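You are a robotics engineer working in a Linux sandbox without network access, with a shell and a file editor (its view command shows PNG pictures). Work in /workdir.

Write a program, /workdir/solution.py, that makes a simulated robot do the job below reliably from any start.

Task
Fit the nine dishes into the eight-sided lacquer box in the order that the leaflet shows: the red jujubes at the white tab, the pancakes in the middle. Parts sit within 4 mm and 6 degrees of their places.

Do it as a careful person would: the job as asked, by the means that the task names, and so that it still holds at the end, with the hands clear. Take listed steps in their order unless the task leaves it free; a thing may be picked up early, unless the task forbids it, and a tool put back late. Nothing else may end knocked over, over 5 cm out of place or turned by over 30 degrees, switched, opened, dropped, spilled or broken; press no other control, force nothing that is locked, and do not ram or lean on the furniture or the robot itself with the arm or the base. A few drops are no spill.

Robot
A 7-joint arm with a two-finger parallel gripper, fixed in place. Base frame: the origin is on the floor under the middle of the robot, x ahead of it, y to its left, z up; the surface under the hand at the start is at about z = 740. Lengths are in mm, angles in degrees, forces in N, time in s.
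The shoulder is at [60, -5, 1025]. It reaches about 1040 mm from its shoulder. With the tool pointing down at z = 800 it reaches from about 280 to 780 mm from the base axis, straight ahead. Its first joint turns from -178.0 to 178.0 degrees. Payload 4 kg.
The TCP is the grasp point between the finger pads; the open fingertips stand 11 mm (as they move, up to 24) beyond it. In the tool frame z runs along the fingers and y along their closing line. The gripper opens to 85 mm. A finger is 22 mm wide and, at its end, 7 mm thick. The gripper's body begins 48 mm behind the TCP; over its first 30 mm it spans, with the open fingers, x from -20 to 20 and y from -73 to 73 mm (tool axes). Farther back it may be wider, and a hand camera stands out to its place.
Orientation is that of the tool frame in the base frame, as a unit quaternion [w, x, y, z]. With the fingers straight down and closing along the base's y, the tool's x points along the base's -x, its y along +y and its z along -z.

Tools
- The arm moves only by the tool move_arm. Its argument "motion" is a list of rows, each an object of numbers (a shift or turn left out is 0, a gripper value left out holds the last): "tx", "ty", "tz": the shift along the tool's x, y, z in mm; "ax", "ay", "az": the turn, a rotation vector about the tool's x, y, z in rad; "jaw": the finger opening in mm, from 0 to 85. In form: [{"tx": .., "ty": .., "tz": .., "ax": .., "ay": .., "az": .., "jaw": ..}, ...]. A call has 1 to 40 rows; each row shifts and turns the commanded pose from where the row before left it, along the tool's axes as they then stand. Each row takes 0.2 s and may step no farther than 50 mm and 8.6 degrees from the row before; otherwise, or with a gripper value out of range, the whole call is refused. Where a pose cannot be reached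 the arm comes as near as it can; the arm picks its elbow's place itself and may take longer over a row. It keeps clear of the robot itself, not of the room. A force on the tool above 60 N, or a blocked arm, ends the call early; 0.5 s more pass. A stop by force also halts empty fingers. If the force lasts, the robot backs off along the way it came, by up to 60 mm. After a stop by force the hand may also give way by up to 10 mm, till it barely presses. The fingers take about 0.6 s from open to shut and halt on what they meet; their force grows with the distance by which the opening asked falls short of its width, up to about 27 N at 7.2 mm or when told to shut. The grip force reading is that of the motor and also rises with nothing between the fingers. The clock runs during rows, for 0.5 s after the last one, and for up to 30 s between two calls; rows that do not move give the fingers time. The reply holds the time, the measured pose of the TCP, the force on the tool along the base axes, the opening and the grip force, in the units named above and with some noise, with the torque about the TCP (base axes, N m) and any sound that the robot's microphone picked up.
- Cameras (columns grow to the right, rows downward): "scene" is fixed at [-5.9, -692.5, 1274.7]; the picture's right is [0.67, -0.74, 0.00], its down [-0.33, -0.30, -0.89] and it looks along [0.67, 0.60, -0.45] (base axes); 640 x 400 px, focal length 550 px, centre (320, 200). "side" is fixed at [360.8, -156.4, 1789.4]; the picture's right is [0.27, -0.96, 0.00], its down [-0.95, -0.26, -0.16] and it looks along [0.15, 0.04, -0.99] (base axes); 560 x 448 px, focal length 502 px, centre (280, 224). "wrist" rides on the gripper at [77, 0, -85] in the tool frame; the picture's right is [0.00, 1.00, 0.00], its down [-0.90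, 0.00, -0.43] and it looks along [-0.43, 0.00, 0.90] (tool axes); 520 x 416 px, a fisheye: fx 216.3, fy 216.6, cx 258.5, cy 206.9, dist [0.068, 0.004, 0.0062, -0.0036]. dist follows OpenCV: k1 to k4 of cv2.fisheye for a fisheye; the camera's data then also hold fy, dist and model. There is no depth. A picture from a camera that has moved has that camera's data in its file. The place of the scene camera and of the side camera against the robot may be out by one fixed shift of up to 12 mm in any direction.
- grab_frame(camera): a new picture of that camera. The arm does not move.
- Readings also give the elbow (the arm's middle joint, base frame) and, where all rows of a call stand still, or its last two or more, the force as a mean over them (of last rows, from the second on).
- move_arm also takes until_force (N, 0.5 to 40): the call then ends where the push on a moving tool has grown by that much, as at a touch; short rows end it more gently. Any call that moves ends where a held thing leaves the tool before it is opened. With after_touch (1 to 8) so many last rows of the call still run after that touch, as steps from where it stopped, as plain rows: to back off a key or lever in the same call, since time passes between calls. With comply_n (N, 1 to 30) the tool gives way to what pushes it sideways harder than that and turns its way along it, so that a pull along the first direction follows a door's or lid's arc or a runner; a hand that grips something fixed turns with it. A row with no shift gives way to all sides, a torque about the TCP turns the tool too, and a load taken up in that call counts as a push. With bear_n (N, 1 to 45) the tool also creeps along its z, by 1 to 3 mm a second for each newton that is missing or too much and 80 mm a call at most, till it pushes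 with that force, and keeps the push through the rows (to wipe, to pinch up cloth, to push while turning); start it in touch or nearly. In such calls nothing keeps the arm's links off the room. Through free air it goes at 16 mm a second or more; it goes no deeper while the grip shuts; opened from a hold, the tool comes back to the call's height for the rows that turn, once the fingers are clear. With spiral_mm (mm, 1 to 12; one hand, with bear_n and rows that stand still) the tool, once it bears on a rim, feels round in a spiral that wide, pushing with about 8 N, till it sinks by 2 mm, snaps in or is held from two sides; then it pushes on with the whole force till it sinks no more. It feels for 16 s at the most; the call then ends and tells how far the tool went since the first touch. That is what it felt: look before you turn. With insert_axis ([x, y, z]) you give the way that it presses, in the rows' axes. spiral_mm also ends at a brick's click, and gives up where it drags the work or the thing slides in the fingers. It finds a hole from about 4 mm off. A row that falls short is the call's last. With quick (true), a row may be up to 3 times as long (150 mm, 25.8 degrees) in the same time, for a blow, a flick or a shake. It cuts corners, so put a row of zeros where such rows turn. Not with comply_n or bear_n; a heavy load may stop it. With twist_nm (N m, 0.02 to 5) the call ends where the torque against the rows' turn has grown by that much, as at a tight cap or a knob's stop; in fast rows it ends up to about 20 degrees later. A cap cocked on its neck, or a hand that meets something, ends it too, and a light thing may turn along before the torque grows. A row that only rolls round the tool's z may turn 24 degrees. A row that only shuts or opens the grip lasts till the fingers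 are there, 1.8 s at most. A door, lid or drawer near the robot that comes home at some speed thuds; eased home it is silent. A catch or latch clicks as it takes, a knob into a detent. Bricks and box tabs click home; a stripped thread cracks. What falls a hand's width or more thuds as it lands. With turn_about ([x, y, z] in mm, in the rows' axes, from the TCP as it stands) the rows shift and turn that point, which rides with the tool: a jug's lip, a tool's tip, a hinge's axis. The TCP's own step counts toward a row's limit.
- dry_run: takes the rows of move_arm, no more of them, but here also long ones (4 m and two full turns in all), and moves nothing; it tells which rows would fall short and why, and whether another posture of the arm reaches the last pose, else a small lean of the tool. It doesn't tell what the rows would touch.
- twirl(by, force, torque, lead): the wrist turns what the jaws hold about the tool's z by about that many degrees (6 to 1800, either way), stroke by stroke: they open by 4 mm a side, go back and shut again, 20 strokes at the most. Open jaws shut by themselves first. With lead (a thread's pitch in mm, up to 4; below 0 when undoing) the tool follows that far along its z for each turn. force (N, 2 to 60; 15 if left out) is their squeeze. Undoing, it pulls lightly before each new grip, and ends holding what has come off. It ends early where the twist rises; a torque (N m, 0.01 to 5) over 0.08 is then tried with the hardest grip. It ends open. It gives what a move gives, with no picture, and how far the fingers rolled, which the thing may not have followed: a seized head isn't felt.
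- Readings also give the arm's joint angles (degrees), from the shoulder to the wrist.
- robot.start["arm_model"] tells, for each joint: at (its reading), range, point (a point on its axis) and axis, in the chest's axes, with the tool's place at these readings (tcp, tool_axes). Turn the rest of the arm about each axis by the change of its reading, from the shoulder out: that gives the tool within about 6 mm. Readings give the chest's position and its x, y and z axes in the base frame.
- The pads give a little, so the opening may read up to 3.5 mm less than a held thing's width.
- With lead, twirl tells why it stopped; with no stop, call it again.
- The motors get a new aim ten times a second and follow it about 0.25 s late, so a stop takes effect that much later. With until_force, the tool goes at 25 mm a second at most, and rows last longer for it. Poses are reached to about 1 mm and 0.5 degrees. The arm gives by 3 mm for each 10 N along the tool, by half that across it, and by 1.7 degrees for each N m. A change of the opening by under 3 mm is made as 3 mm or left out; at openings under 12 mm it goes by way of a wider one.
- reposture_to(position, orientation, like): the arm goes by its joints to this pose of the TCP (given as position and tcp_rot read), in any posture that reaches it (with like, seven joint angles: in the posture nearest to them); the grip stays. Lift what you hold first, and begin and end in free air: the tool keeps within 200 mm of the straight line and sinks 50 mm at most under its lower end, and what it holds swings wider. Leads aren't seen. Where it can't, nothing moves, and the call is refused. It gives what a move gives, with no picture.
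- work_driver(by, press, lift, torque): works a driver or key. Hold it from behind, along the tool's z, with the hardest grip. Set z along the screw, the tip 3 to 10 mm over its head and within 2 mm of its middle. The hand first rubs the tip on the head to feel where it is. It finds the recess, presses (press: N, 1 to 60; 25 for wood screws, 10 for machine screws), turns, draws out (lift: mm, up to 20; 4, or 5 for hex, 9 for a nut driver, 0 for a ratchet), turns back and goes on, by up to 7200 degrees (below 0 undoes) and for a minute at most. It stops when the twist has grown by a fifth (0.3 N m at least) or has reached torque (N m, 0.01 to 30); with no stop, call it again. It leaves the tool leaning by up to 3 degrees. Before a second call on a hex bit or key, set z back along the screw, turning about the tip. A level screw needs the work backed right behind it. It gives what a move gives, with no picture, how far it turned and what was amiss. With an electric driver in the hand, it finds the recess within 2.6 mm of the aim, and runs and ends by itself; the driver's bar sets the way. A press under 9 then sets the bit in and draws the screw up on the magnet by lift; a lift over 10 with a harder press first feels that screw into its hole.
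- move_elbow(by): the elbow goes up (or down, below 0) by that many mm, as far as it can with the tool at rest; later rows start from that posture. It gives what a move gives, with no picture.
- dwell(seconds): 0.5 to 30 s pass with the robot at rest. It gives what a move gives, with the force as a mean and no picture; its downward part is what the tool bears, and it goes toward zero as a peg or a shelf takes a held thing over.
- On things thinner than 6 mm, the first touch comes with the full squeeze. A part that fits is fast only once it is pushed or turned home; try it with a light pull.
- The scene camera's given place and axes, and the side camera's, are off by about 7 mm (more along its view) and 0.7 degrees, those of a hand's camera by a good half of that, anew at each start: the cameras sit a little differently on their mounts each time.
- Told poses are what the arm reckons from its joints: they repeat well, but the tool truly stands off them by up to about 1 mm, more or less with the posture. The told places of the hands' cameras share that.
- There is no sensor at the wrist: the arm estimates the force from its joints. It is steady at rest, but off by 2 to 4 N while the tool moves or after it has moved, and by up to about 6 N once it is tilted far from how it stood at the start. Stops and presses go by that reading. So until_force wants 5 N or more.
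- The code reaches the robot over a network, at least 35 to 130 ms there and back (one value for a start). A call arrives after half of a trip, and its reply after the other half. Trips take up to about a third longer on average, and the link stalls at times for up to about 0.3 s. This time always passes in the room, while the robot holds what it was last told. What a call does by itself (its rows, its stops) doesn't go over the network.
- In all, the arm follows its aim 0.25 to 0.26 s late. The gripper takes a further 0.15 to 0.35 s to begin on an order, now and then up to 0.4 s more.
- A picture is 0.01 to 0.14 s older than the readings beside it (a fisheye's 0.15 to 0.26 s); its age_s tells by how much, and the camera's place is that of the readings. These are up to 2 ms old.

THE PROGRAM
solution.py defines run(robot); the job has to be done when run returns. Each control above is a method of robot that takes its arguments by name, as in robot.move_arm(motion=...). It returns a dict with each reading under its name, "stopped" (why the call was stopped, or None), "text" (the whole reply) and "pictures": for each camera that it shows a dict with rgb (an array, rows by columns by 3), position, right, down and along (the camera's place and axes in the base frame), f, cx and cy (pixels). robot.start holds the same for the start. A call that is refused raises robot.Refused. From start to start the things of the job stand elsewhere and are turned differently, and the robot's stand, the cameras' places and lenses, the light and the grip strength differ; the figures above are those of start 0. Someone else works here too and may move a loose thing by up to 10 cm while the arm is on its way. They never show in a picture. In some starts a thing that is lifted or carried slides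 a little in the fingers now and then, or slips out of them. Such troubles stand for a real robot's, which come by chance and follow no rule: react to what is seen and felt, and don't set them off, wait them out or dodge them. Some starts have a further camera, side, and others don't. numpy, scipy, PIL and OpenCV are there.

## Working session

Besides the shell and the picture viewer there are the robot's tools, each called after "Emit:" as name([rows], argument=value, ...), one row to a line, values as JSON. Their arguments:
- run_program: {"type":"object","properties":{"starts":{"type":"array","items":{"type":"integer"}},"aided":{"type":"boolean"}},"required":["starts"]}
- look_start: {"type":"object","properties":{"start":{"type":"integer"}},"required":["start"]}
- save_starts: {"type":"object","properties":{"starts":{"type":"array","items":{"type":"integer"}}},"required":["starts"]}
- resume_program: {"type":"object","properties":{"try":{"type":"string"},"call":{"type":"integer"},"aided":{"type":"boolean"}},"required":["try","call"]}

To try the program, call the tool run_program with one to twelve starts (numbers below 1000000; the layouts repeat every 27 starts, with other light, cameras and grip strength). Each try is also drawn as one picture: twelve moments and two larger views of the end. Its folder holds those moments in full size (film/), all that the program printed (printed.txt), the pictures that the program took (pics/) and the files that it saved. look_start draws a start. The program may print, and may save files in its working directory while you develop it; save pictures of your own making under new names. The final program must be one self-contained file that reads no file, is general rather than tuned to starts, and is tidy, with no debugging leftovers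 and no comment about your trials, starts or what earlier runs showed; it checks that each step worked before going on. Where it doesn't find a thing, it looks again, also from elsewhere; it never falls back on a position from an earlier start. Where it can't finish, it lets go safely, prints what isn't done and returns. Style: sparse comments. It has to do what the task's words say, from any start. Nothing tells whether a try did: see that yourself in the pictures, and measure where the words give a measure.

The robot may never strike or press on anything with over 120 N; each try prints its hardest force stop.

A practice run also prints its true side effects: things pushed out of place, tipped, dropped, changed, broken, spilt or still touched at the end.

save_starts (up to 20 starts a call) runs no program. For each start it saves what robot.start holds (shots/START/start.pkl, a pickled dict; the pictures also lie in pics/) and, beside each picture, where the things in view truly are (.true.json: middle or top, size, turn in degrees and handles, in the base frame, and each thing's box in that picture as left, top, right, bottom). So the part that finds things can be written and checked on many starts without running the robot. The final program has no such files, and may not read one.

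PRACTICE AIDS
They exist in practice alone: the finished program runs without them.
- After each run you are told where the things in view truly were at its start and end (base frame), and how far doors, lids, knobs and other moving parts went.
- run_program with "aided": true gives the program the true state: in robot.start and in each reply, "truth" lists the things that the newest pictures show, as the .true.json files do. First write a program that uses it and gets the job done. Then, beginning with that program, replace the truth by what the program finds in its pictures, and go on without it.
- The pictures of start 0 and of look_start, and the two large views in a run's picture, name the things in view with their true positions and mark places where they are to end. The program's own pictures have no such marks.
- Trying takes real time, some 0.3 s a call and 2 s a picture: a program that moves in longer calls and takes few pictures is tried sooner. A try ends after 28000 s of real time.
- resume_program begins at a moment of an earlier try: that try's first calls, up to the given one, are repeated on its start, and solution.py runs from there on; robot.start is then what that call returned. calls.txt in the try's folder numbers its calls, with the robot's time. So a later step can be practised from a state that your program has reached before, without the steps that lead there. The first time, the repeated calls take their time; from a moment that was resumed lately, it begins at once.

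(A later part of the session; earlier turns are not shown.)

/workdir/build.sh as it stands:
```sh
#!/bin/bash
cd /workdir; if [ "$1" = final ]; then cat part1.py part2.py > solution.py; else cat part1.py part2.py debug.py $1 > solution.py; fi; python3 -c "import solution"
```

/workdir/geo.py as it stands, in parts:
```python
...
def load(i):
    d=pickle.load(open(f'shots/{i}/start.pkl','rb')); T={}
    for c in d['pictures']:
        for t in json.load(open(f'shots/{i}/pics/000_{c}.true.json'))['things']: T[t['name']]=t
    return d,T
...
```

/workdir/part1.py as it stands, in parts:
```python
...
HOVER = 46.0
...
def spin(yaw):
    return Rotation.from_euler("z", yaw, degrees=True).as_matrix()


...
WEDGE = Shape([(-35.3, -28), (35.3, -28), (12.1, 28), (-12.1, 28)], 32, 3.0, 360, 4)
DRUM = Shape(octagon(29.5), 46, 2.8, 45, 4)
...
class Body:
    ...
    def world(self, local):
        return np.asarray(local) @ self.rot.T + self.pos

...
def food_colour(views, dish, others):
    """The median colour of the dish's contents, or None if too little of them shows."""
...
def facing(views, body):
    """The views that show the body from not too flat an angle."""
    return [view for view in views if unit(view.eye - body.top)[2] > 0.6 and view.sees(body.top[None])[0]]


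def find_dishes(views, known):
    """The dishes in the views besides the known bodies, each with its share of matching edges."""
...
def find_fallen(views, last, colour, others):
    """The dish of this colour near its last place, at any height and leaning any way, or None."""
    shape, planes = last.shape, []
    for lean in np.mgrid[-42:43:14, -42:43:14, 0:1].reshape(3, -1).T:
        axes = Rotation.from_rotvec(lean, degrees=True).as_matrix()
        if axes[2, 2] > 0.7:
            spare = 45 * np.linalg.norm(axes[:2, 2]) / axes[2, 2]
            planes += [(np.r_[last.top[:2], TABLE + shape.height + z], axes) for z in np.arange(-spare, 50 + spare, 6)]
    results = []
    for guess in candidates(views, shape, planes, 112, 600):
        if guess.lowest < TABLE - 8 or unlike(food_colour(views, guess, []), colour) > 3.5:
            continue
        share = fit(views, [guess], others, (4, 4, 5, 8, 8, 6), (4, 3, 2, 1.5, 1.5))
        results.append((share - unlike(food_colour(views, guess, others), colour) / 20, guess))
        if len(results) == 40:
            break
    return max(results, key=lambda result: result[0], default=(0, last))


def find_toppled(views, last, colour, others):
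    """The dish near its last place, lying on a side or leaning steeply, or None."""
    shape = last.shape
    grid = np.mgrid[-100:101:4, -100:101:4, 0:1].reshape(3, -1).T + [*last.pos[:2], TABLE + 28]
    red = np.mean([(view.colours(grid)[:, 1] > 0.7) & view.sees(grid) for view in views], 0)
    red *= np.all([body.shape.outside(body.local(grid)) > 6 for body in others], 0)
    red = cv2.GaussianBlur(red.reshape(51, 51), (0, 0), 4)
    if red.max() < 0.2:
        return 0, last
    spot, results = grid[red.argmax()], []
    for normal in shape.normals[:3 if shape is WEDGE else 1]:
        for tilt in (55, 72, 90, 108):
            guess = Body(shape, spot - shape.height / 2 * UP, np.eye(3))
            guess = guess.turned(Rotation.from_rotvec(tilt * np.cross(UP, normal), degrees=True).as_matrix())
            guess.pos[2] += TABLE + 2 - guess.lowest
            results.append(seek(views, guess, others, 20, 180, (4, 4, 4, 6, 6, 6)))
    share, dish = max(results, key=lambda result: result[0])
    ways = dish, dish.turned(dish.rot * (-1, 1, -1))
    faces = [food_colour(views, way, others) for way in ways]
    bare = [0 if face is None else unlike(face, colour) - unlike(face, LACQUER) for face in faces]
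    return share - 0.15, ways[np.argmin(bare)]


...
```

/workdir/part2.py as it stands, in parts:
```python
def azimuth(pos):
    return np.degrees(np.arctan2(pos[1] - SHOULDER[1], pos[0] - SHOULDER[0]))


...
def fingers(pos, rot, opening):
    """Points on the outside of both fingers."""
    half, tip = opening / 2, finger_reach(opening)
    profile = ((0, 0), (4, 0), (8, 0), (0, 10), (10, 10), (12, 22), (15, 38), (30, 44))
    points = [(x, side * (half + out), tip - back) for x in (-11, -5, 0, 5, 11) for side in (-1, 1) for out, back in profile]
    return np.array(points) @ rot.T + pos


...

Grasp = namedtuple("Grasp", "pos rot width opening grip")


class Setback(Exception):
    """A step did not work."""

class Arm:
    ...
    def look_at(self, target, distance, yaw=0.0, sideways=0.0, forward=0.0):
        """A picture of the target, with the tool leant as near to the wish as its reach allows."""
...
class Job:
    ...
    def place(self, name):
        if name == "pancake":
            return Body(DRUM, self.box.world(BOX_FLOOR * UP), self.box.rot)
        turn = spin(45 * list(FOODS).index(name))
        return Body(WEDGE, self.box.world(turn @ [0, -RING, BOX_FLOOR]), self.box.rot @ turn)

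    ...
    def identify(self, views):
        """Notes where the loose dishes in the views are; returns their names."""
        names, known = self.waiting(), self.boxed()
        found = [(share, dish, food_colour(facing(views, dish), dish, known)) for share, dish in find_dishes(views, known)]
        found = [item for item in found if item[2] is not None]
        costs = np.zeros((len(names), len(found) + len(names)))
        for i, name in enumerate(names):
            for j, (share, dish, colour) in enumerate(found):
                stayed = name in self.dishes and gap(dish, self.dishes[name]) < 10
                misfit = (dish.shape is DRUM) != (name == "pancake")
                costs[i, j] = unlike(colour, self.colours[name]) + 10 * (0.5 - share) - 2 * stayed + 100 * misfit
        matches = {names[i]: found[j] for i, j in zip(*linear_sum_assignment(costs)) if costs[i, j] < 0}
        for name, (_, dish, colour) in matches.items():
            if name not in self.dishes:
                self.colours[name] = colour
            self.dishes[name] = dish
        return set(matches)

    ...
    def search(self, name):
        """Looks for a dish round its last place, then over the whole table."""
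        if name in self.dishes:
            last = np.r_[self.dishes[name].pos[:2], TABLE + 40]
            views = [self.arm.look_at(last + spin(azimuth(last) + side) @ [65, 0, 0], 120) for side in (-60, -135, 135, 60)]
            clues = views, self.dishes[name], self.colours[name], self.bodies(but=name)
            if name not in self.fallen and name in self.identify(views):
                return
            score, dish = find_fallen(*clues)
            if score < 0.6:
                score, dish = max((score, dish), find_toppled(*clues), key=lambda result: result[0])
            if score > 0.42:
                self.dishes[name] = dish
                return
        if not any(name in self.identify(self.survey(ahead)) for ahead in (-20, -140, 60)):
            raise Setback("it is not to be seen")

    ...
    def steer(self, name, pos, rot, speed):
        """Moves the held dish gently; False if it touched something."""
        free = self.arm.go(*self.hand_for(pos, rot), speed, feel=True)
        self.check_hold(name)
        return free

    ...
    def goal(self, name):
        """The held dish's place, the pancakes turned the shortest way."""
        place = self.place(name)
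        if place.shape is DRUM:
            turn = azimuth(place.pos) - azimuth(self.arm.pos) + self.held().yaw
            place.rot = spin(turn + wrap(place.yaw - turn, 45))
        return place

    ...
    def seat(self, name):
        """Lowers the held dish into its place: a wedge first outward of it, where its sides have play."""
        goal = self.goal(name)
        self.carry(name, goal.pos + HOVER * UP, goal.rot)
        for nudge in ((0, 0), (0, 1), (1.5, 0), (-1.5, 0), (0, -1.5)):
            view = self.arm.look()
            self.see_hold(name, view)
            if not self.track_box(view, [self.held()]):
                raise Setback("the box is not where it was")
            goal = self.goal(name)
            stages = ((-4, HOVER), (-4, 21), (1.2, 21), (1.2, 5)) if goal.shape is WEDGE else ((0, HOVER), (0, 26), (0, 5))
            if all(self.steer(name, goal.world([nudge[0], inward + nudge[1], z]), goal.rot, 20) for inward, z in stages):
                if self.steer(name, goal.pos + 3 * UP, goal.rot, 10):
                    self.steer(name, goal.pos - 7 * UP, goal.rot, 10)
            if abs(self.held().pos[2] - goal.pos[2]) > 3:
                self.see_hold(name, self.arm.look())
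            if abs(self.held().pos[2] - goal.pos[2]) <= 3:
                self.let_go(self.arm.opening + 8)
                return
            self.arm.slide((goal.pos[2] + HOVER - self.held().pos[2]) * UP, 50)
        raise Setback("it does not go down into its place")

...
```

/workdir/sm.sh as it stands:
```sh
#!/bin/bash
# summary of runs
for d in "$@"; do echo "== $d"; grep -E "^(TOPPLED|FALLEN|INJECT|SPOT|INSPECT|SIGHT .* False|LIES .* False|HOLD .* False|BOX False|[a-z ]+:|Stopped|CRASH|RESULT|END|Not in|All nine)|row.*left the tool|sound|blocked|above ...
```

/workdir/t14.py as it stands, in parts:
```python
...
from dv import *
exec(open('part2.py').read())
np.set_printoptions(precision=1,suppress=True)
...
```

```bash
cd /workdir && grep -vE "^     (fit|col)|^   look" runs/020_start9/printed.txt | cut -c1-190 | head -70
```

```text
   mv t392 [479.  133.3 900.   17.6   0.   -0. ] err[ 0.2  0.5 -0.4  0.1  0.1 -0.1] F[-1.4 -0.2 -0.1] w84.8 j[ 28 101  15]  
   mv t393 [403.3 110.4 900.   17.8   0.   -0. ] err[-0.4 -0.5  0.4 -0.1  0.1 -0.2] F[-0.4 -1.3  0.4] w84.8 j[ 29 116  13]  
   mv t395 [370.6 183.2 900.   30.5   0.   -0. ] err[ 0.4 -0.2 -0.4  0.2 -0.2  0.4] F[ 0.1  0.  -0.2] w84.8 j[ 23 115  11]  
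   mv t396 [438.  224.6 900.   30.7   0.   -0. ] err[ 0.2  0.7  0.5 -0.1 -0.2 -0.1] F[-0.3 -1.1  1.5] w84.8 j[ 24 101  12]  
FALLEN persimmon 1 9 s 0.87 [531.  166.9 763.8] y157 t17 true ([531.0, 167.0, 764.0], 157.0, 18)
  plan persimmon [541.7 172.9 785.4] [89.  17.3 -0.9] tw 69 open 83
   mv t409 [470.7 154.9 872.4  89.   17.3  -0.9] err[-0.2 -0.5 -0.   0.   0.2  0.1] F[ 1.1 -1.4 -3.2] w84.8 j[ -2 109  99]  
   mv t410 [540.7 153.6 847.4  89.   17.3  -0.9] err[ 0.4  0.  -0.4  0.   0.1 -0.3] F[-0.7 -1.3  0.2] w84.8 j[-2 97 98]  
     seek 0.81 d [0.6 0.1 0.7] -0.1 tilt 17.0
SIGHT persimmon True [530.8 171.5 749.3] y156.5 t17.0
  plan persimmon [541.5 173.  786.1] [89.  17.  -0.4] tw 69 open 83
   mv t412 [541.3 164.8 812.8  89.   17.   -0.4] err[ 0.5  0.1  0.2  0.1 -0.2  0. ] F[ 1.6 -0.3 -0.4] w84.8 j[-2 97 98]  
   mv t414 [541.5 173.  786.1  89.   17.   -0.4] err[-0.4  0.8 -0.4  0.1 -0.2  0. ] F[ 0.  -1.5  0.3] w84.8 j[-2 98 99] feel 
   mv t415 [541.5 173.  786.1  89.   17.   -0.4] err[-0.3 -0.5  0.5 -0.4  0.3 -0.2] F[-0.3 -1.4 -1.1] w84.8 j[ -3  98 100]  
   jaws 0 65.2 37.0
   mv t418 [541.2 172.5 823.9  88.5  17.3  -0.6] err[ 0.2 -0.2 -0.3  0.   0.   0. ] F[-0.1 -0.5 -0.5] w65.2 j[-2 97 97]  
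HOLD persimmon True [-13.3 -10.5  35.6] 0.8 at [530.9 170.5 785.7] y156.0 t16.5
CAN persimmon False
SPOT [384.7 204.8 744. ] y156.0 t0.0
   mv t420 [541.4 172.3 839.3  88.5  17.3  -0.6] err[ 0.3  0.2 -0.   0.   0.2  0.2] F[ 0.3 -1.  -1.1] w14.0 j[-2 96 96]  stopped in row 3: the held thing left the tool; the commanded pose is
persimmon: it slipped out
   mv t424 [527.5 115.7 900.   13.9   0.   -0. ] err[-0.2  0.3  0.1  0.1  0.3 -0.2] F[ 0.  -1.5 -0.2] w85.1 j[30 93 17]  
   mv t425 [450.3  98.5 900.   14.2   0.   -0. ] err[-0.5 -0.1 -0.1 -0.2 -0.3 -0. ] F[ 0.6 -1.   0.7] w85.1 j[ 31 108  16]  
   mv t427 [422.7 174.5 900.   25.7   0.   -0. ] err[ 0.1 -0.1  0.   0.1  0.1 -0.1] F[ 0.6 -2.2 -0.8] w85.1 j[ 28 108  15]  
   mv t428 [493.1 210.7 900.   25.9   0.   -0. ] err[ 0.   0.2 -0.1 -0.1  0.2  0.3] F[-1.1  0.1 -0.5] w85.1 j[26 93 15]  
FALLEN persimmon 8 7 s 0.80 [548.8 245.  759.9] y138 t0 true ([549.0, 245.0, 760.0], 138.0, 0)
  plan persimmon [548.9 245.1 780.8] [-42.1  -0.1   0.4] tw 69 open 74
   mv t439 [502.4 193.3 870.8 -42.1  -0.1   0.4] err[ 0.1 -1.  -0.1  0.1 -0.3  0.1] F[-0.2 -1.7  2.1] w73.9 j[ 43  94 -39]  
   mv t441 [549.3 245.2 845.8 -42.1  -0.1   0.4] err[ 0.6  1.   0.2  0.1 -0.1 -0. ] F[-0.4 -0.3  0.7] w73.9 j[ 40  82 -44]  
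     seek 0.97 d [-0.3 -0.2  0.6] -0.1 tilt 0.4
SIGHT persimmon True [548.9 244.6 744.5] y137.8 t0.0
  plan persimmon [548.9 244.6 781.3] [-42.2   0.    0. ] tw 69 open 74
   mv t442 [548.9 244.6 809.3 -42.2   0.    0. ] err[-0.7 -0.5 -0.1  0.2  0.1 -0.1] F[-0.4 -1.9  0.9] w73.9 j[ 40  84 -42]  
   mv t444 [548.9 244.6 781.3 -42.2   0.    0. ] err[-0.7 -0.3  0.3 -0.3  0.1 -0. ] F[-0.8 -0.4  1.1] w73.9 j[ 38  85 -41] feel 
   mv t445 [548.9 244.6 781.3 -42.2   0.    0. ] err[ 0.6  0.5  0.4 -0.3  0.  -0.3] F[-0.1 -0.2 -0.5] w73.9 j[ 38  85 -41]  
   jaws 0 56.0 36.8
   mv t449 [549.6 245.2 819.  -42.5   0.   -0.3] err[ 0.5 -0.6 -0.5  0.   0.   0. ] F[-0.1 -0.8 -1.1] w56.0 j[ 40  84 -43]  
HOLD persimmon True [-1.1  0.3 37.8] 0.9 at [549.3 245.1 780.7] y137.5 t0.7
CAN persimmon True
   mv t452 [646.7 114.6 835.9 -45.   -0.6  -0.6] err[ 0.4  0.3 -0.2  0.3 -0.1  0.3] F[-1.1 -0.8 -0.6] w56.0 j[ 40  70 -34]  
HOLD persimmon True [-0.7  0.3 38.1] 1.0 at [646.6 114.7 797.6] y135.3 t0.4
BOX True [604.3  72.4 740. ] y-90.5 t0.0
   mv t453 [649.8 117.1 836.1 -45.5  -0.7  -0.7] err[ 0.6  0.  -0.7 -0.2  0.1  0.3] F[-0.3 -0.1 -0.1] w56.0 j[ 40  69 -35] feel 
   mv t455 [649.8 117.1 811.1 -45.5  -0.7  -0.7] err[-0.9  0.4  0.1 -0.1  0.1 -0.1] F[-1.8 -1.2  1.1] w56.0 j[ 40  71 -34] feel 
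   mv t456 [646.1 113.4 811.1 -45.5  -0.7  -0.7] err[ 0.3 -0.6  0.8 -0.1  0.1 -0.1] F[-1.4 -1.7 -1.2] w56.0 j[ 39  72 -34] feel 
   mv t458 [646.1 113.4 795.1 -45.5  -0.7  -0.7] err[-0.2  0.3 -1.7  0.3 -0.  -0.1] F[-0.2 -1.8  0.1] w56.0 j[ 38  73 -33] feel 
   mv t458 [647.  114.3 793.1 -45.5  -0.7  -0.7] err[-0.1 -0.6  0.4 -0.1 -0.1 -0.1] F[-0.8 -0.7 -0.1] w56.0 j[ 39  73 -34] feel 
   mv t460 [647.  114.3 783.1 -45.5  -0.7  -0.7] err[-0.2 -0.5  7.3 -0.1  0.  -0.2] F[-0.5 -1.9  0.4] w56.0 j[ 38  73 -33] feel stopped in row 6: the force on the tool changed by as much as 
   jaws 64 64.1 0.0
   mv t463 [646.6 115.1 840.4 -45.5  -0.5  -0.4] err[0.4 0.1 0.2 0.  0.  0. ] F[-1.  -2.3 -0.3] w64.1 j[ 40  70 -36]  
   mv t465 [647.  115.2 875.6 -45.5  -0.5  -0.4] err[-0.3  0.3 -0.1  0.   0.   0. ] F[-0.8 -1.9 -1. ] w64.1 j[ 40  68 -37]  
BOX True [604.7  72.  740. ] y-90.4 t0.0
     seek 0.75 d [0.5 0.1 0.1] -3.5 tilt 0.0
LIES persimmon True
CRASH Traceback (most recent call last):
  File "solution.py", line 1214, in run
    try: _run(robot)
         ~~~~^^^^^^^
  File "solution.py", line 1144, in run
    job.work()
    ~~~~~~~~^^
  File "solution.py", line 1130, in work
    self.handle(name)
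    ~~~~~~~~~~~^^^^^^
  File "solution.py", line 1241, in _handle
    if len(self.seated) > n: raise RuntimeError('enough')
                             ^^^^^^^^^^^^^^^^^^^^^^^^^^^^
RuntimeError: enough

   mv t467 [550.2  64.8 916.    7.5   0.   -0. ] err[-0.2 -0.   0.   0.  -0.3 -0.3] F[-0.9  0.7  0.3] w84.8 j[30 89 16]  
```

```bash
cd /workdir && cat > corner.py <<'EOF'

_grips = grips; _done = set(); _cur = [None]
def grips(dish):
    for g in _grips(dish):
        if _cur[0] in _done or dish.shape is DRUM: yield g
        elif g[4] > 60: yield g
_h = Job.handle
def _handle(self, name):
    _cur[0] = name
    if len(self.seated) >= 5: raise RuntimeError('enough')
    try: _h(self, name)
    finally: _done.add(name)
Job.handle = _handle
EOF
./build.sh corner.py; ./sm.sh runs/015_start9
```

```text
== runs/015_start9
INSPECT 9
All nine dishes are in the box.
RESULT OK [1.4 0.  0. ] [1.4 0.8 1.  1.3 1.  0.4 1.  0.8 1. ]
END 318.3 58
```

Emit:
run_program(starts=[0,2], aided=true)

```text
start 0: the program ran to its end; ended at 305 s after 191 calls; force stops 0; side effects: none; picture: runs/021_start0/film.png
truly, at the start (base frame, mm): eight-sided lacquer box middle [630.0, -43.0, 753.0], turned -90.0 degrees; jujube dish middle [690.0, -238.0, 760.0], turned -169.0 degrees; chestnut dish middle [672.0, 139.0, 760.0], turned -128.0 degrees; sesame sweet dish middle [536.0, 146.0, 760.0], turned -13.0 degrees; pine nut dish middle [530.0, -242.0, 760.0], turned 71.0 degrees; ginkgo nut dish middle [709.0, 231.0, 760.0], turned -92.0 degrees; persimmon dish middle [534.0, -411.0, 760.0], turned -99.0 degrees; walnut dish middle [668.0, -421.0, 760.0], turned -142.0 degrees; rice puff dish middle [542.0, 262.0, 760.0], turned 77.0 degrees; pancake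 dish middle [612.0, -325.0, 767.0], turned -79.0 degrees; grey feast tray middle [612.0, -325.0, 746.0], turned -89.0 degrees
truly, at the end (base frame, mm): eight-sided lacquer box middle [630.0, -43.0, 753.0], turned -90.0 degrees; jujube dish middle [579.0, -44.0, 768.0], turned -90.0 degrees; chestnut dish middle [596.0, -85.0, 768.0], turned -45.0 degrees; sesame sweet dish middle [639.0, -102.0, 768.0], turned 0.0 degrees; pine nut dish middle [680.0, -84.0, 768.0], turned 45.0 degrees; ginkgo nut dish middle [697.0, -42.0, 768.0], turned 90.0 degrees; persimmon dish middle [534.0, -411.0, 760.0], turned -99.0 degrees; walnut dish middle [668.0, -421.0, 760.0], turned -142.0 degrees; rice puff dish middle [542.0, 262.0, 760.0], turned 77.0 degrees; pancake dish middle [612.0, -325.0, 767.0], turned -79.0 degrees; platter leaflet middle [872.0, -50.0, 873.0], turned -89.0 degrees; cream feast tray middle [607.0, 200.0, 746.0], turned -93.0 degrees; grey feast tray middle [612.0, -325.0, 746.0], turned -89.0 degrees
ame)
    ~~~~~~~~~~~^^^^^^
  File "solution.py", line 1235, in _handle
    if len(self.seated) >= 5: raise RuntimeError('enough')
                              ^^^^^^^^^^^^^^^^^^^^^^^^^^^^
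RuntimeError: enough

   mv t304 [583.1 -39.4 916.   -4.3   0.   -0. ] err[ 0.4  0.2  0.1  0.1  0.3 -0.1] F[-0.3 -0.3  0.1] w85.3 j[17 82  9]  
   look 48
   mv t305 [583.5 -39.2 917.1  -4.2   0.3  -0.1] err[-0.1 -0.2 -0.1 -0.   0.   0. ] F[-0.1 -1.  -0.2] w85.3 j[17 82  9]  
RESULT FAIL [438.1 148.    0. ] [  1.    0.4   1.    0.8   1.  434.9 438.1 268.9 283.3]
END 305.1 48
                                                                                                                                                                                                                                                                                                                                                                                                                                                                                                                                                                                                                                                                                                                                                                                                                                                                                                                                                                                                                                                                                                                                                                                                                                                                                                                                                                                                                                                                                                                                                                                                                                                                                                                                                                                                                                                                                                                                                                                                           .

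start 2: the program ran to its end; ended at 308 s after 203 calls; force stops 0; side effects: none; picture: runs/021_start2/film.png
truly, at the start (base frame, mm): eight-sided lacquer box middle [448.0, -510.0, 753.0], turned -140.0 degrees; jujube dish middle [333.0, -708.0, 760.0], turned 135.0 degrees; chestnut dish middle [621.0, -410.0, 760.0], turned -168.0 degrees; sesame sweet dish middle [523.0, -316.0, 760.0], turned -53.0 degrees; pine nut dish middle [241.0, -578.0, 760.0], turned 15.0 degrees; ginkgo nut dish middle [740.0, -343.0, 760.0], turned 168.0 degrees; persimmon dish middle [102.0, -676.0, 760.0], turned -155.0 degrees; walnut dish middle [194.0, -807.0, 760.0], turned -130.0 degrees; rice puff dish middle [603.0, -232.0, 760.0], turned 37.0 degrees; pancake dish middle [217.0, -692.0, 767.0], turned -135.0 degrees; cream feast tray middle [612.0, -321.0, 746.0], turned -133.0 degrees
truly, at the end (base frame, mm): eight-sided lacquer box middle [448.0, -510.0, 753.0], turned -140.0 degrees; jujube dish middle [415.0, -470.0, 768.0], turned -140.0 degrees; chestnut dish middle [394.0, -511.0, 768.0], turned -95.0 degrees; sesame sweet dish middle [407.0, -554.0, 768.0], turned -50.0 degrees; pine nut dish middle [447.0, -575.0, 768.0], turned -5.0 degrees; ginkgo nut dish middle [490.0, -562.0, 768.0], turned 40.0 degrees; persimmon dish middle [102.0, -676.0, 760.0], turned -155.0 degrees; walnut dish middle [194.0, -807.0, 760.0], turned -130.0 degrees; rice puff dish middle [603.0, -232.0, 760.0], turned 37.0 degrees; pancake dish middle [217.0, -692.0, 767.0], turned -135.0 degrees; platter leaflet middle [622.0, -678.0, 873.0], turned -135.0 degrees; cream feast tray middle [612.0, -321.0, 746.0], turned -133.0 degrees; grey feast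 tray middle [217.0, -692.0, 746.0], turned -145.0 degrees
~~~~~~~~^^^^^^
  File "solution.py", line 1235, in _handle
    if len(self.seated) >= 5: raise RuntimeError('enough')
                              ^^^^^^^^^^^^^^^^^^^^^^^^^^^^
RuntimeError: enough

   mv t307 [ 419.7 -471.5  916.   -52.7    0.    -0. ] err[ 1.  -0.5 -0.1 -0.2 -0.2 -0.1] F[ 0.4 -1.2 -0.2] w85.2 j[11 64  5]  
   look 51
   mv t308 [ 420.7 -472.   916.9  -52.8   -0.2   -0.1] err[ 0.   0.1 -0.2 -0.   0.   0. ] F[ 0.4 -1.1 -0.3] w85.2 j[11 64  5]  
RESULT FAIL [448.1 138.    0. ] [  1.    0.4   0.9   1.    1.3 438.2 448.1 267.9 294.5]
END 308.2 51
                                                                                                                                                                                                                                                                                                                                                                                                                                                                                                                                                                                                                                                                                                                                                                                                                                                                                                                                                                                                                                                                                                                                                                                                                                                                                                                                                                                                                                                                                                                                                                                                                                                                                                                                                                                                                                              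                                                                                                                                                             .
```

```bash
cd /workdir && for d in runs/021_*; do echo == $d; grep -E "jaws|HOLD|CAN|SPOT|^[a-z ]+:|left the tool|SIGHT" $d/printed.txt | cut -c1-150 | head -60; done
```

```text
== runs/021_start0
SIGHT jujube True [ 689.7 -238.   745. ] y-168.6 t0.0
   jaws 0 65.2 26.6
HOLD jujube True [12.  10.7 35.6] 0.6 at [ 689.6 -237.9  780.3] y-168.5 t0.7
CAN jujube True
HOLD jujube True [12.7 10.9 34.5] 0.0 at [579.5 -42.6 799.3] y-90.2 t0.4
   jaws 73 73.2 0.0
SIGHT chestnut True [671.7 138.3 744.4] y-128.1 t0.0
   jaws 0 65.2 26.9
HOLD chestnut True [ 11.1 -10.4  34.7] 0.9 at [671.7 138.3 780.9] y-128.2 t0.9
CAN chestnut False
SPOT [405.5  74.4 744. ] y-128.2 t0.0
   jaws 83 83.2 0.1
SIGHT chestnut True [405.3  74.4 740.7] y-127.9 t0.0
   jaws 0 56.0 26.9
HOLD chestnut True [-0.6 -0.3 36.8] 0.6 at [405.3  75.1 777.5] y-128.0 t0.9
CAN chestnut True
HOLD chestnut True [-0.5  0.  37. ] 0.9 at [595.3 -85.6 798.2] y-44.9 t0.4
   jaws 64 64.0 0.1
SIGHT sesame sweet True [535.8 146.2 744.7] y-13.0 t0.0
   jaws 0 65.2 26.6
HOLD sesame sweet True [ 12.8 -10.   34.8] 0.7 at [535.9 145.7 780.9] y-12.9 t0.7
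CAN sesame sweet False
SPOT [405.6  74.4 744. ] y-12.9 t0.0
   jaws 83 83.2 0.0
SIGHT sesame sweet True [405.5  73.7 741.1] y-13.1 t0.0
   jaws 0 56.0 26.3
HOLD sesame sweet True [-1.2  0.3 37.5] 0.7 at [405.   73.9 777.4] y-13.2 t0.7
CAN sesame sweet True
HOLD sesame sweet True [-1.6  0.3 37.6] 1.2 at [ 637.4 -102.6  796.8] y0.2 t0.8
   jaws 64 64.0 0.2
SIGHT pine nut True [ 530.4 -241.7  744.5] y71.0 t0.0
   jaws 0 65.2 26.7
HOLD pine nut True [-14.3 -10.3  35.1] 1.1 at [ 528.8 -242.2  780.9] y70.8 t0.9
CAN pine nut False
SPOT [ 403.1 -226.1  744. ] y70.8 t0.0
   jaws 83 83.2 0.0
SIGHT pine nut True [ 404.6 -226.4  740.6] y70.5 t0.0
   jaws 0 56.0 26.6
HOLD pine nut True [ 0.1  0.2 36.9] 0.7 at [ 404.3 -226.9  777.4] y70.5 t0.8
CAN pine nut True
HOLD pine nut True [-0.2  0.4 36.8] 1.3 at [680.  -84.3 808.4] y46.0 t0.5
   jaws 64 64.0 0.1
SIGHT ginkgo nut True [708.3 230.7 744.8] y-91.5 t0.0
   jaws 0 65.2 26.5
HOLD ginkgo nut True [-12.9  10.5  35.5] 0.6 at [709.4 230.4 781.1] y-91.6 t0.5
CAN ginkgo nut False
SPOT [405.5  74.5 744. ] y-91.6 t0.0
   jaws 83 83.2 0.1
SIGHT ginkgo nut True [405.3  74.2 739.7] y-91.8 t0.0
   jaws 0 56.0 26.5
HOLD ginkgo nut True [-1.1  0.3 36.8] 0.8 at [405.9  73.7 776.7] y-91.5 t0.7
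CAN ginkgo nut True
HOLD ginkgo nut True [ 1.3  0.2 35. ] 0.2 at [697.2 -45.3 800.6] y90.6 t0.6
   jaws 64 64.0 0.2
    try: _run(robot)
== runs/021_start2
SIGHT jujube True [ 333.5 -707.6  745. ] y135.1 t0.0
   jaws 0 65.3 26.0
HOLD jujube True [ 7.  10.7 37.3] 10.0 at [ 333.6 -707.1  781.2] y135.1 t0.1
CAN jujube False
SPOT [ 156.7 -489.4  744. ] y135.1 t0.0
   jaws 83 83.1 0.1
SIGHT jujube True [ 155.2 -490.7  740.8] y135.4 t0.0
   jaws 0 55.9 25.8
HOLD jujube True [ 0.2 -0.2 37.7] 0.4 at [ 155.6 -490.2  777.2] y135.4 t0.4
CAN jujube True
HOLD jujube True [ 0.1 -0.4 37.8] 1.0 at [ 414.7 -469.7  796.8] y-140.0 t0.7
   jaws 64 63.9 0.1
SIGHT chestnut True [ 621.9 -409.   744.5] y-168.4 t0.0
   jaws 0 65.3 25.8
HOLD chestnut True [ 11.8 -10.4  34.6] 1.2 at [ 621.6 -409.3  781.1] y-168.5 t0.7
CAN chestnut False
SPOT [ 386.9 -263.4  744. ] y-168.5 t0.0
   jaws 83 83.1 0.0
SIGHT chestnut True [ 387.1 -263.3  740.9] y-168.3 t0.0
   jaws 0 55.9 25.5
HOLD chestnut True [-0.5  0.2 38.6] 0.6 at [ 387.3 -262.7  776.7] y-168.6 t0.6
CAN chestnut True
HOLD chestnut True [-1.4  0.1 38.8] 1.1 at [ 394.3 -509.2  796.4] y-94.9 t1.0
   jaws 64 63.9 0.0
SIGHT sesame sweet True [ 523.  -315.3  744.6] y-53.5 t0.0
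   jaws 0 65.3 25.5
HOLD sesame sweet True [ 12.  -10.8  35.2] 0.5 at [ 523.  -314.4  781.5] y-53.5 t0.5
CAN sesame sweet False
SPOT [ 387.2 -263.6  744. ] y-53.5 t0.0
   jaws 83 83.1 0.1
SIGHT sesame sweet True [ 387.8 -262.8  740.4] y-54.2 t0.0
   jaws 0 55.9 26.2
HOLD sesame sweet True [-0.6 -0.2 37. ] 0.7 at [ 387.8 -263.   776.9] y-54.4 t0.4
CAN sesame sweet True
HOLD sesame sweet True [-0.9 -0.3 37.2] 1.0 at [ 409.2 -553.   796.6] y-49.4 t0.5
   jaws 64 63.9 0.0
SIGHT pine nut True [ 241.2 -577.1  744.9] y15.1 t0.0
   jaws 0 65.3 25.7
HOLD pine nut True [-12.6 -10.8  35.3] 0.4 at [ 241.2 -576.5  780.8] y15.0 t0.6
CAN pine nut False
SPOT [ 172.7 -477.1  744. ] y15.0 t0.0
   jaws 83 83.1 0.1
SIGHT pine nut True [ 171.9 -477.9  740.6] y15.4 t0.0
   jaws 0 55.9 25.8
HOLD pine nut True [-0.1 -0.4 36.9] 0.7 at [ 171.7 -477.   777.1] y15.4 t0.5
CAN pine nut True
HOLD pine nut True [-0.6 -0.5 37.3] 1.0 at [ 447.6 -573.8  807.5] y-4.6 t0.5
   jaws 64 63.9 0.0
SIGHT ginkgo nut True [ 740.1 -342.1  744.5] y167.5 t0.0
   jaws 0 65.3 25.6
HOLD ginkgo nut True [ -6.1 -10.5  38.8] -14.7 at [ 741.2 -342.5  780.7] y167.5 t0.5
CAN ginkgo nut False
SPOT [ 386.9 -263.7  744. ] y167.5 t0.0
   jaws 83 83.1 0.1
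SIGHT ginkgo nut True [ 387.2 -263.4  741. ] y167.8 t0.0
   jaws 0 55.9 25.7
HOLD ginkgo nut True [ 0.1 -0.4 37.4] 0.5 at [ 386.7 -263.9  777.2] y167.9 t0.8
CAN ginkgo nut True
HOLD ginkgo nut True [-1.6 -0.1 38.3] 1.4 at [ 491.9 -559.3  795.4] y40.2 t1.0
   jaws 64 63.9 0.1
```

```bash
cd /workdir && ls runs/021_start0 runs/021_start0/pics | head -40; ls start0/pics shots/3/pics
```

```text
runs/021_start0:
calls.txt
film
film.png
pics
printed.txt
solution.py
v_001.pkl
v_002.pkl
v_003.pkl
v_004.pkl
v_005.pkl
v_006.pkl
v_007.pkl
v_008.pkl
v_009.pkl
v_010.pkl
v_011.pkl
v_012.pkl
v_013.pkl
v_014.pkl
v_015.pkl
v_016.pkl
v_017.pkl
v_018.pkl
v_019.pkl
v_020.pkl
v_021.pkl
v_022.pkl
v_023.pkl
v_024.pkl
v_025.pkl
v_026.pkl
v_027.pkl
v_028.pkl
v_029.pkl
v_030.pkl
v_031.pkl
v_032.pkl
v_033.pkl
shots/3/pics:
000_scene.json
000_scene.png
000_scene.true.json
000_side.json
000_side.png
000_side.true.json
000_wrist.json
000_wrist.png
000_wrist.true.json

start0/pics:
000_scene.json
000_scene.png
000_side.json
000_side.png
000_wrist.json
000_wrist.png
```

View /workdir/start0/pics/000_scene.png

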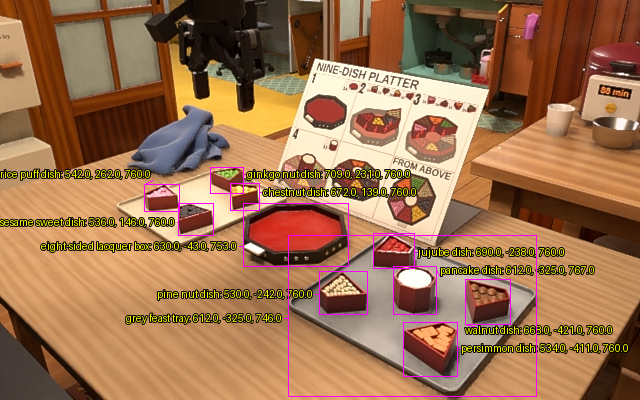

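```bash
cd /workdir && python3 - <<'EOF'
import json,glob,cv2,numpy as np
best=[]
for f in glob.glob('shots/*/pics/000_*.true.json'):
    T=json.load(open(f))
    T=T if isinstance(T,list) else T.get('things',T)
    for t in T:
        if 'leaflet' in t['name']:
            b=[v for k,v in t.items() if 'box' in k][0]
            best.append(((b[2]-b[0])*(b[3]-b[1]),f,b))
best.sort(reverse=True)
ims=[]
for a,f,b in best[:60]:
    if 'scene' not in f: continue
    im=cv2.imread(f.replace('.true.json','.png'))
    b=[int(max(0,x)) for x in b]
    ims.append(cv2.resize(im[b[1]:b[3],b[0]:b[2]],(600,600),interpolation=cv2.INTER_CUBIC)); print(f,b)
    if len(ims)==4: break
cv2.imwrite('v/leaf.png',np.vstack([np.hstack(ims[:2]),np.hstack(ims[2:])]))
EOF
```

```text
shots/27/pics/000_scene.true.json [305, 91, 514, 274]
shots/35/pics/000_scene.true.json [249, 43, 448, 223]
shots/6/pics/000_scene.true.json [254, 62, 457, 236]
shots/8/pics/000_scene.true.json [70, 111, 249, 282]
```

View /workdir/v/leaf.png

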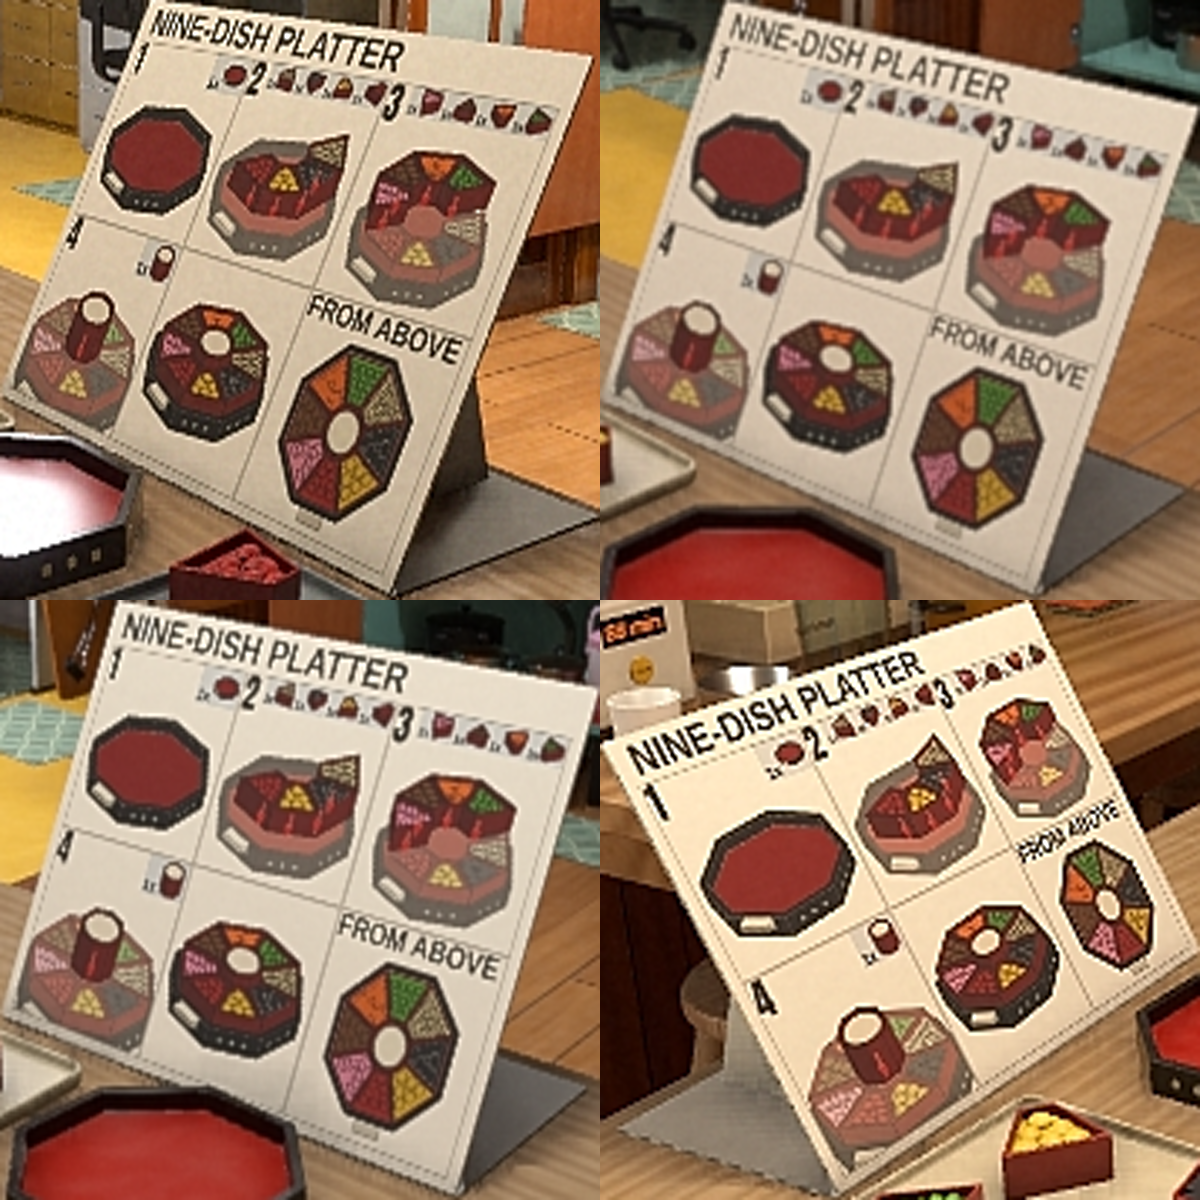

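```bash
cd /workdir && python3 - <<'EOF'
import re
p1=open('part1.py').read(); p2=open('part2.py').read()
def rep(s,a,b):
    assert s.count(a)==1,(s.count(a),a); return s.replace(a,b)
p1=rep(p1,'"""The dish of this colour near its last place, at any height and leaning any way, or None."""','"""A score and a pose for the dish of this colour near its last place, at any height and lean."""')
p1=rep(p1,'"""The dish near its last place, lying on a side or leaning steeply, or None."""','"""A score and a pose for the dish near its last place, lying on a side or leaning steeply."""')
open('part1.py','w').write(p1); open('part2.py','w').write(p2)
EOF
awk 'length>120{print FILENAME":"FNR": "length}' part1.py part2.py; python3 -m pyflakes --version; cat part1.py part2.py > /tmp/s.py; python3 - <<'EOF'
import re,collections
s=open('/tmp/s.py').read()
names=re.findall(r'def (\w+)|^(\w+) =',s,re.M)
for a,b in names:
    n=a or b
    if len(re.findall(r'\b'+n+r'\b',s))<2: print('unused',n)
for n in set(re.findall(r'self\.(\w+)',s)):
    if len(re.findall(r'\.'+n+r'\b',s))<2 and not re.search('def '+n,s): print('attr once',n)
EOF
python3 - <<'EOF'
import json,glob
z=set()
for f in glob.glob('/workdir/shots/*/pics/000_*.true.json'):
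    T=json.load(open(f)); T=T if isinstance(T,list) else T.get('things',T)
    for t in T:
        if 'lacquer' in t['name']: z.add(t['centre'][2])
print(z)
EOF
```

```text
part2.py:34: 125
part2.py:199: 123
part2.py:235: 124
part2.py:518: 123
part2.py:519: 121
unused run
{753.0}
python3.13: No module named pyflakes
```

```bash
cd /workdir && python3 - <<'EOF'
p2=open('part2.py').read()
def rep(s,a,b):
    assert s.count(a)==1,(s.count(a),a); return s.replace(a,b)
p2=rep(p2,'''    points = [(x, side * (half + out), tip - back) for x in (-11, -5, 0, 5, 11) for side in (-1, 1) for out, back in profile]
''','''    points = [(x, side * (half + out), tip - back)
              for x, side, (out, back) in product((-11, -5, 0, 5, 11), (-1, 1), profile)]
''')
p2=rep(p2,'''        found = [(share, dish, food_colour(facing(views, dish), dish, known)) for share, dish in find_dishes(views, known)]
''','''        found = [(share, dish, food_colour(facing(views, dish), dish, known))
                 for share, dish in find_dishes(views, known)]
''')
p2=rep(p2,'''            views = [self.arm.look_at(last + spin(azimuth(last) + side) @ [65, 0, 0], 120) for side in (-60, -135, 135, 60)]
''','''            views = [self.arm.look_at(last + spin(azimuth(last) + side) @ [65, 0, 0], 120)
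                     for side in (-60, -135, 135, 60)]
''')
p2=rep(p2,'''            stages = ((-4, HOVER), (-4, 21), (1.2, 21), (1.2, 5)) if goal.shape is WEDGE else ((0, HOVER), (0, 26), (0, 5))
            if all(self.steer(name, goal.world([nudge[0], inward + nudge[1], z]), goal.rot, 20) for inward, z in stages):
''','''            stops = [goal.world([*nudge, 0]) + goal.rot @ [0, inward, height] for inward, height in DESCENT[goal.shape]]
            if all(self.steer(name, stop, goal.rot, 20) for stop in stops):
''')
p2=rep(p2,'''Grasp = namedtuple("Grasp", "pos rot width opening grip")
''','''Grasp = namedtuple("Grasp", "pos rot width opening grip")

# The way down into the box: (inward, height) from the dish's place.
DESCENT = {WEDGE: ((-4, HOVER), (-4, 21), (1.2, 21), (1.2, 5)), DRUM: ((0, HOVER), (0, 26), (0, 5))}
''')
open('part2.py','w').write(p2)
EOF
awk 'length>120{print FILENAME":"FNR": "length}' part1.py part2.py; ./build.sh
```

```text
(no output)
```

Emit:
run_program(starts=[100,101,102,103,104,105,106,107,108,109,110,111], aided=true)

```text
start 100: the program ran to its end; ended at 442 s after 296 calls; force stops 0; side effects: none; picture: runs/022_start100/film.png
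truly, at the start (base frame, mm): eight-sided lacquer box middle [602.0, 10.0, 753.0], turned -89.0 degrees; jujube dish middle [674.0, -187.0, 760.0], turned -168.0 degrees; chestnut dish middle [668.0, 197.0, 760.0], turned -125.0 degrees; sesame sweet dish middle [532.0, 197.0, 760.0], turned -10.0 degrees; pine nut dish middle [514.0, -192.0, 760.0], turned 72.0 degrees; ginkgo nut dish middle [689.0, 338.0, 760.0], turned -70.0 degrees; persimmon dish middle [520.0, -362.0, 760.0], turned -98.0 degrees; walnut dish middle [672.0, -368.0, 760.0], turned -20.0 degrees; rice puff dish middle [532.0, 313.0, 760.0], turned 80.0 degrees; pancake dish middle [597.0, -274.0, 767.0], turned -78.0 degrees; cream feast tray middle [600.0, 255.0, 746.0], turned -90.0 degrees; platter leaflet middle [860.0, -28.0, 873.0], turned -91.0 degrees
truly, at the end (base frame, mm): eight-sided lacquer box middle [602.0, 10.0, 753.0], turned -89.0 degrees; jujube dish middle [551.0, 9.0, 768.0], turned -89.0 degrees; chestnut dish middle [568.0, -32.0, 768.0], turned -44.0 degrees; sesame sweet dish middle [611.0, -50.0, 768.0], turned 1.0 degrees; pine nut dish middle [652.0, -31.0, 768.0], turned 46.0 degrees; ginkgo nut dish middle [669.0, 10.0, 768.0], turned 91.0 degrees; persimmon dish middle [651.0, 52.0, 768.0], turned 136.0 degrees; walnut dish middle [608.0, 69.0, 768.0], turned -179.0 degrees; rice puff dish middle [567.0, 50.0, 768.0], turned -134.0 degrees; pancake dish middle [611.0, 10.0, 775.0], turned -44.0 degrees; cream feast tray middle [600.0, 255.0, 746.0], turned -90.0 degrees; platter leaflet middle [860.0, -28.0, 873.0], turned -91.0 degrees; grey feast tray middle [597.0, -274.0, 746.0], turned -88.0 degrees
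0.2] 0.2 tilt 0.0
     col [5.14, 0.1, 0.28]
LIES pine nut True
INSPECT 9
   mv t440 [554.2  73.1 920.    8.1  -0.2  -0.2] err[-0.3 -0.2  0.6 -0.   0.   0. ] F[-0.7 -0.9 -0.2] w85.3 j[-13  86  -7]  
All nine dishes are in the box.
   mv t441 [554.9   9.1 916.    1.1   0.   -0. ] err[ 0.4  0.  -1.1 -0.   0.1  0.2] F[-0.9 -1.1 -1.5] w85.3 j[-13  87  -6]  
   look 87
   mv t442 [555.3   9.1 915.9   1.    0.1   0.2] err[ 0.2  0.1  0.5 -0.   0.  -0.1] F[-0.6 -1.  -2.1] w85.3 j[-13  87  -6]  
RESULT OK [1.3 0.  0. ] [0.1 1.1 1.1 0.5 1.2 0.6 1.  1.3 1. ]
END 442.4 87
                                                                                                                                                                                                                                                                                                                                                                                                                                                                                                                                                                                                                                                                                                                                                                                                                                                                                                                                                                                                                                                                                                                                                                                                                                                                                                                                                                                                                                                                                                                                                                                                                                                                                                                                                                                                                                                                                                         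                                                                                                  .

start 101: the program ran to its end; ended at 365 s after 248 calls; force stops 0; side effects: none; picture: runs/022_start101/film.png
truly, at the start (base frame, mm): eight-sided lacquer box middle [595.0, 57.0, 753.0], turned -92.0 degrees; jujube dish middle [655.0, -128.0, 760.0], turned -167.0 degrees; chestnut dish middle [668.0, 247.0, 760.0], turned -125.0 degrees; sesame sweet dish middle [532.0, 247.0, 760.0], turned -10.0 degrees; pine nut dish middle [495.0, -138.0, 760.0], turned 73.0 degrees; ginkgo nut dish middle [668.0, 363.0, 760.0], turned -70.0 degrees; persimmon dish middle [506.0, -308.0, 760.0], turned -97.0 degrees; walnut dish middle [665.0, -298.0, 760.0], turned -72.0 degrees; rice puff dish middle [532.0, 363.0, 760.0], turned 80.0 degrees; pancake dish middle [580.0, -218.0, 767.0], turned -77.0 degrees; grey feast tray middle [580.0, -218.0, 746.0], turned -87.0 degrees
truly, at the end (base frame, mm): eight-sided lacquer box middle [595.0, 57.0, 753.0], turned -92.0 degrees; jujube dish middle [544.0, 59.0, 768.0], turned -92.0 degrees; chestnut dish middle [560.0, 17.0, 768.0], turned -47.0 degrees; sesame sweet dish middle [601.0, -3.0, 768.0], turned -2.0 degrees; pine nut dish middle [644.0, 14.0, 768.0], turned 43.0 degrees; ginkgo nut dish middle [663.0, 55.0, 768.0], turned 89.0 degrees; persimmon dish middle [647.0, 97.0, 768.0], turned 133.0 degrees; walnut dish middle [606.0, 116.0, 768.0], turned 178.0 degrees; rice puff dish middle [563.0, 99.0, 768.0], turned -136.0 degrees; pancake dish middle [603.0, 57.0, 775.0], turned -46.0 degrees; cream feast tray middle [600.0, 305.0, 746.0], turned -90.0 degrees; grey feast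 tray middle [580.0, -218.0, 746.0], turned -87.0 degrees; platter leaflet middle [873.0, 107.0, 873.0], turned -89.0 degrees
d [-0.2  0.1  0.2] 0.3 tilt 0.0
     col [3.99, 1.1, 0.08]
LIES jujube True
INSPECT 9
   mv t362 [542.3 113.9 920.   13.1   0.   -0. ] err[-0.5 -0.3  0.3 -0.1  0.  -0.1] F[0.  0.6 0.2] w85.0 j[-3 88 -2]  
All nine dishes are in the box.
   mv t364 [548.7  50.5 916.    5.9   0.   -0. ] err[ 0.8 -0.   0.2  0.3  0.   0. ] F[ 0.3 -1.3 -0.3] w85.0 j[-1 88  0]  
   look 66
   mv t365 [549.5  50.5 917.2   6.2   0.   -0. ] err[ 0.2  0.3 -0.1  0.   0.   0. ] F[ 0.1 -0.9  0.3] w85.0 j[-1 88  0]  
RESULT OK [1.1 1.  0. ] [0.2 0.5 0.8 0.9 1.1 0.9 1.  0.9 0.3]
END 364.9 66
                                                                                                                                                                                                                                                                                                                                                                                                                                                                                                                                                                                                                                                                                                                                                                                                                                                                                                                                                                                                                                                                                                                                                                                                                                                                                                                                                                                                                                                                                                                                                                                                                                                                                                                                                                           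                                                                                                                                                                                                                                .

start 102: the program ran to its end; ended at 358 s after 236 calls; force stops 0; side effects: none; picture: runs/022_start102/film.png
truly, at the start (base frame, mm): eight-sided lacquer box middle [626.0, 47.0, 753.0], turned 89.0 degrees; jujube dish middle [682.0, -154.0, 760.0], turned -171.0 degrees; chestnut dish middle [668.0, 247.0, 760.0], turned -125.0 degrees; sesame sweet dish middle [532.0, 247.0, 760.0], turned -10.0 degrees; pine nut dish middle [522.0, -150.0, 760.0], turned 69.0 degrees; ginkgo nut dish middle [668.0, 363.0, 760.0], turned -70.0 degrees; persimmon dish middle [518.0, -320.0, 760.0], turned -101.0 degrees; walnut dish middle [644.0, -330.0, 760.0], turned -12.0 degrees; rice puff dish middle [532.0, 363.0, 760.0], turned 80.0 degrees; pancake dish middle [600.0, -237.0, 767.0], turned -81.0 degrees; cream feast tray middle [600.0, 305.0, 746.0], turned -90.0 degrees
truly, at the end (base frame, mm): eight-sided lacquer box middle [624.0, 46.0, 753.0], turned 88.0 degrees; jujube dish middle [675.0, 43.0, 768.0], turned 87.0 degrees; chestnut dish middle [660.0, 86.0, 768.0], turned 132.0 degrees; sesame sweet dish middle [619.0, 105.0, 768.0], turned 178.0 degrees; pine nut dish middle [576.0, 90.0, 768.0], turned -138.0 degrees; ginkgo nut dish middle [557.0, 50.0, 768.0], turned -92.0 degrees; persimmon dish middle [572.0, 7.0, 768.0], turned -48.0 degrees; walnut dish middle [612.0, -12.0, 768.0], turned -3.0 degrees; rice puff dish middle [656.0, 2.0, 768.0], turned 42.0 degrees; pancake dish middle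 [615.0, 47.0, 775.0], turned -48.0 degrees; platter leaflet middle [858.0, 130.0, 873.0], turned -89.0 degrees; cream feast tray middle [600.0, 305.0, 746.0], turned -90.0 degrees; grey feast tray middle [600.0, -237.0, 746.0], turned -91.0 degrees
0.1 1.3 0.1] -1.9 tilt 0.0
     col [5.43, 0.02, 0.07]
LIES pancake True
INSPECT 9
   mv t355 [556.3 104.9 920.   11.8   0.1  -0.1] err[ 0.   0.4  0.4 -0.   0.  -0.1] F[ 0.4 -0.8  0. ] w85.2 j[-5 85 -2]  
All nine dishes are in the box.
   mv t356 [560.9  41.9 916.    4.8   0.   -0. ] err[-0.1 -0.6 -0.3  0.   0.  -0.1] F[-0.9  1.4  0.9] w85.2 j[-2 86 -1]  
   look 64
   mv t358 [560.8  41.3 916.7   4.8   0.   -0.1] err[-0.1  0.  -0.1 -0.   0.   0. ] F[-0.7  0.1  0. ] w85.2 j[-2 86 -1]  
RESULT OK [2.1 1.  0. ] [1.2 1.  1.  0.6 1.7 1.3 2.1 1.2 1.2]
END 357.6 64
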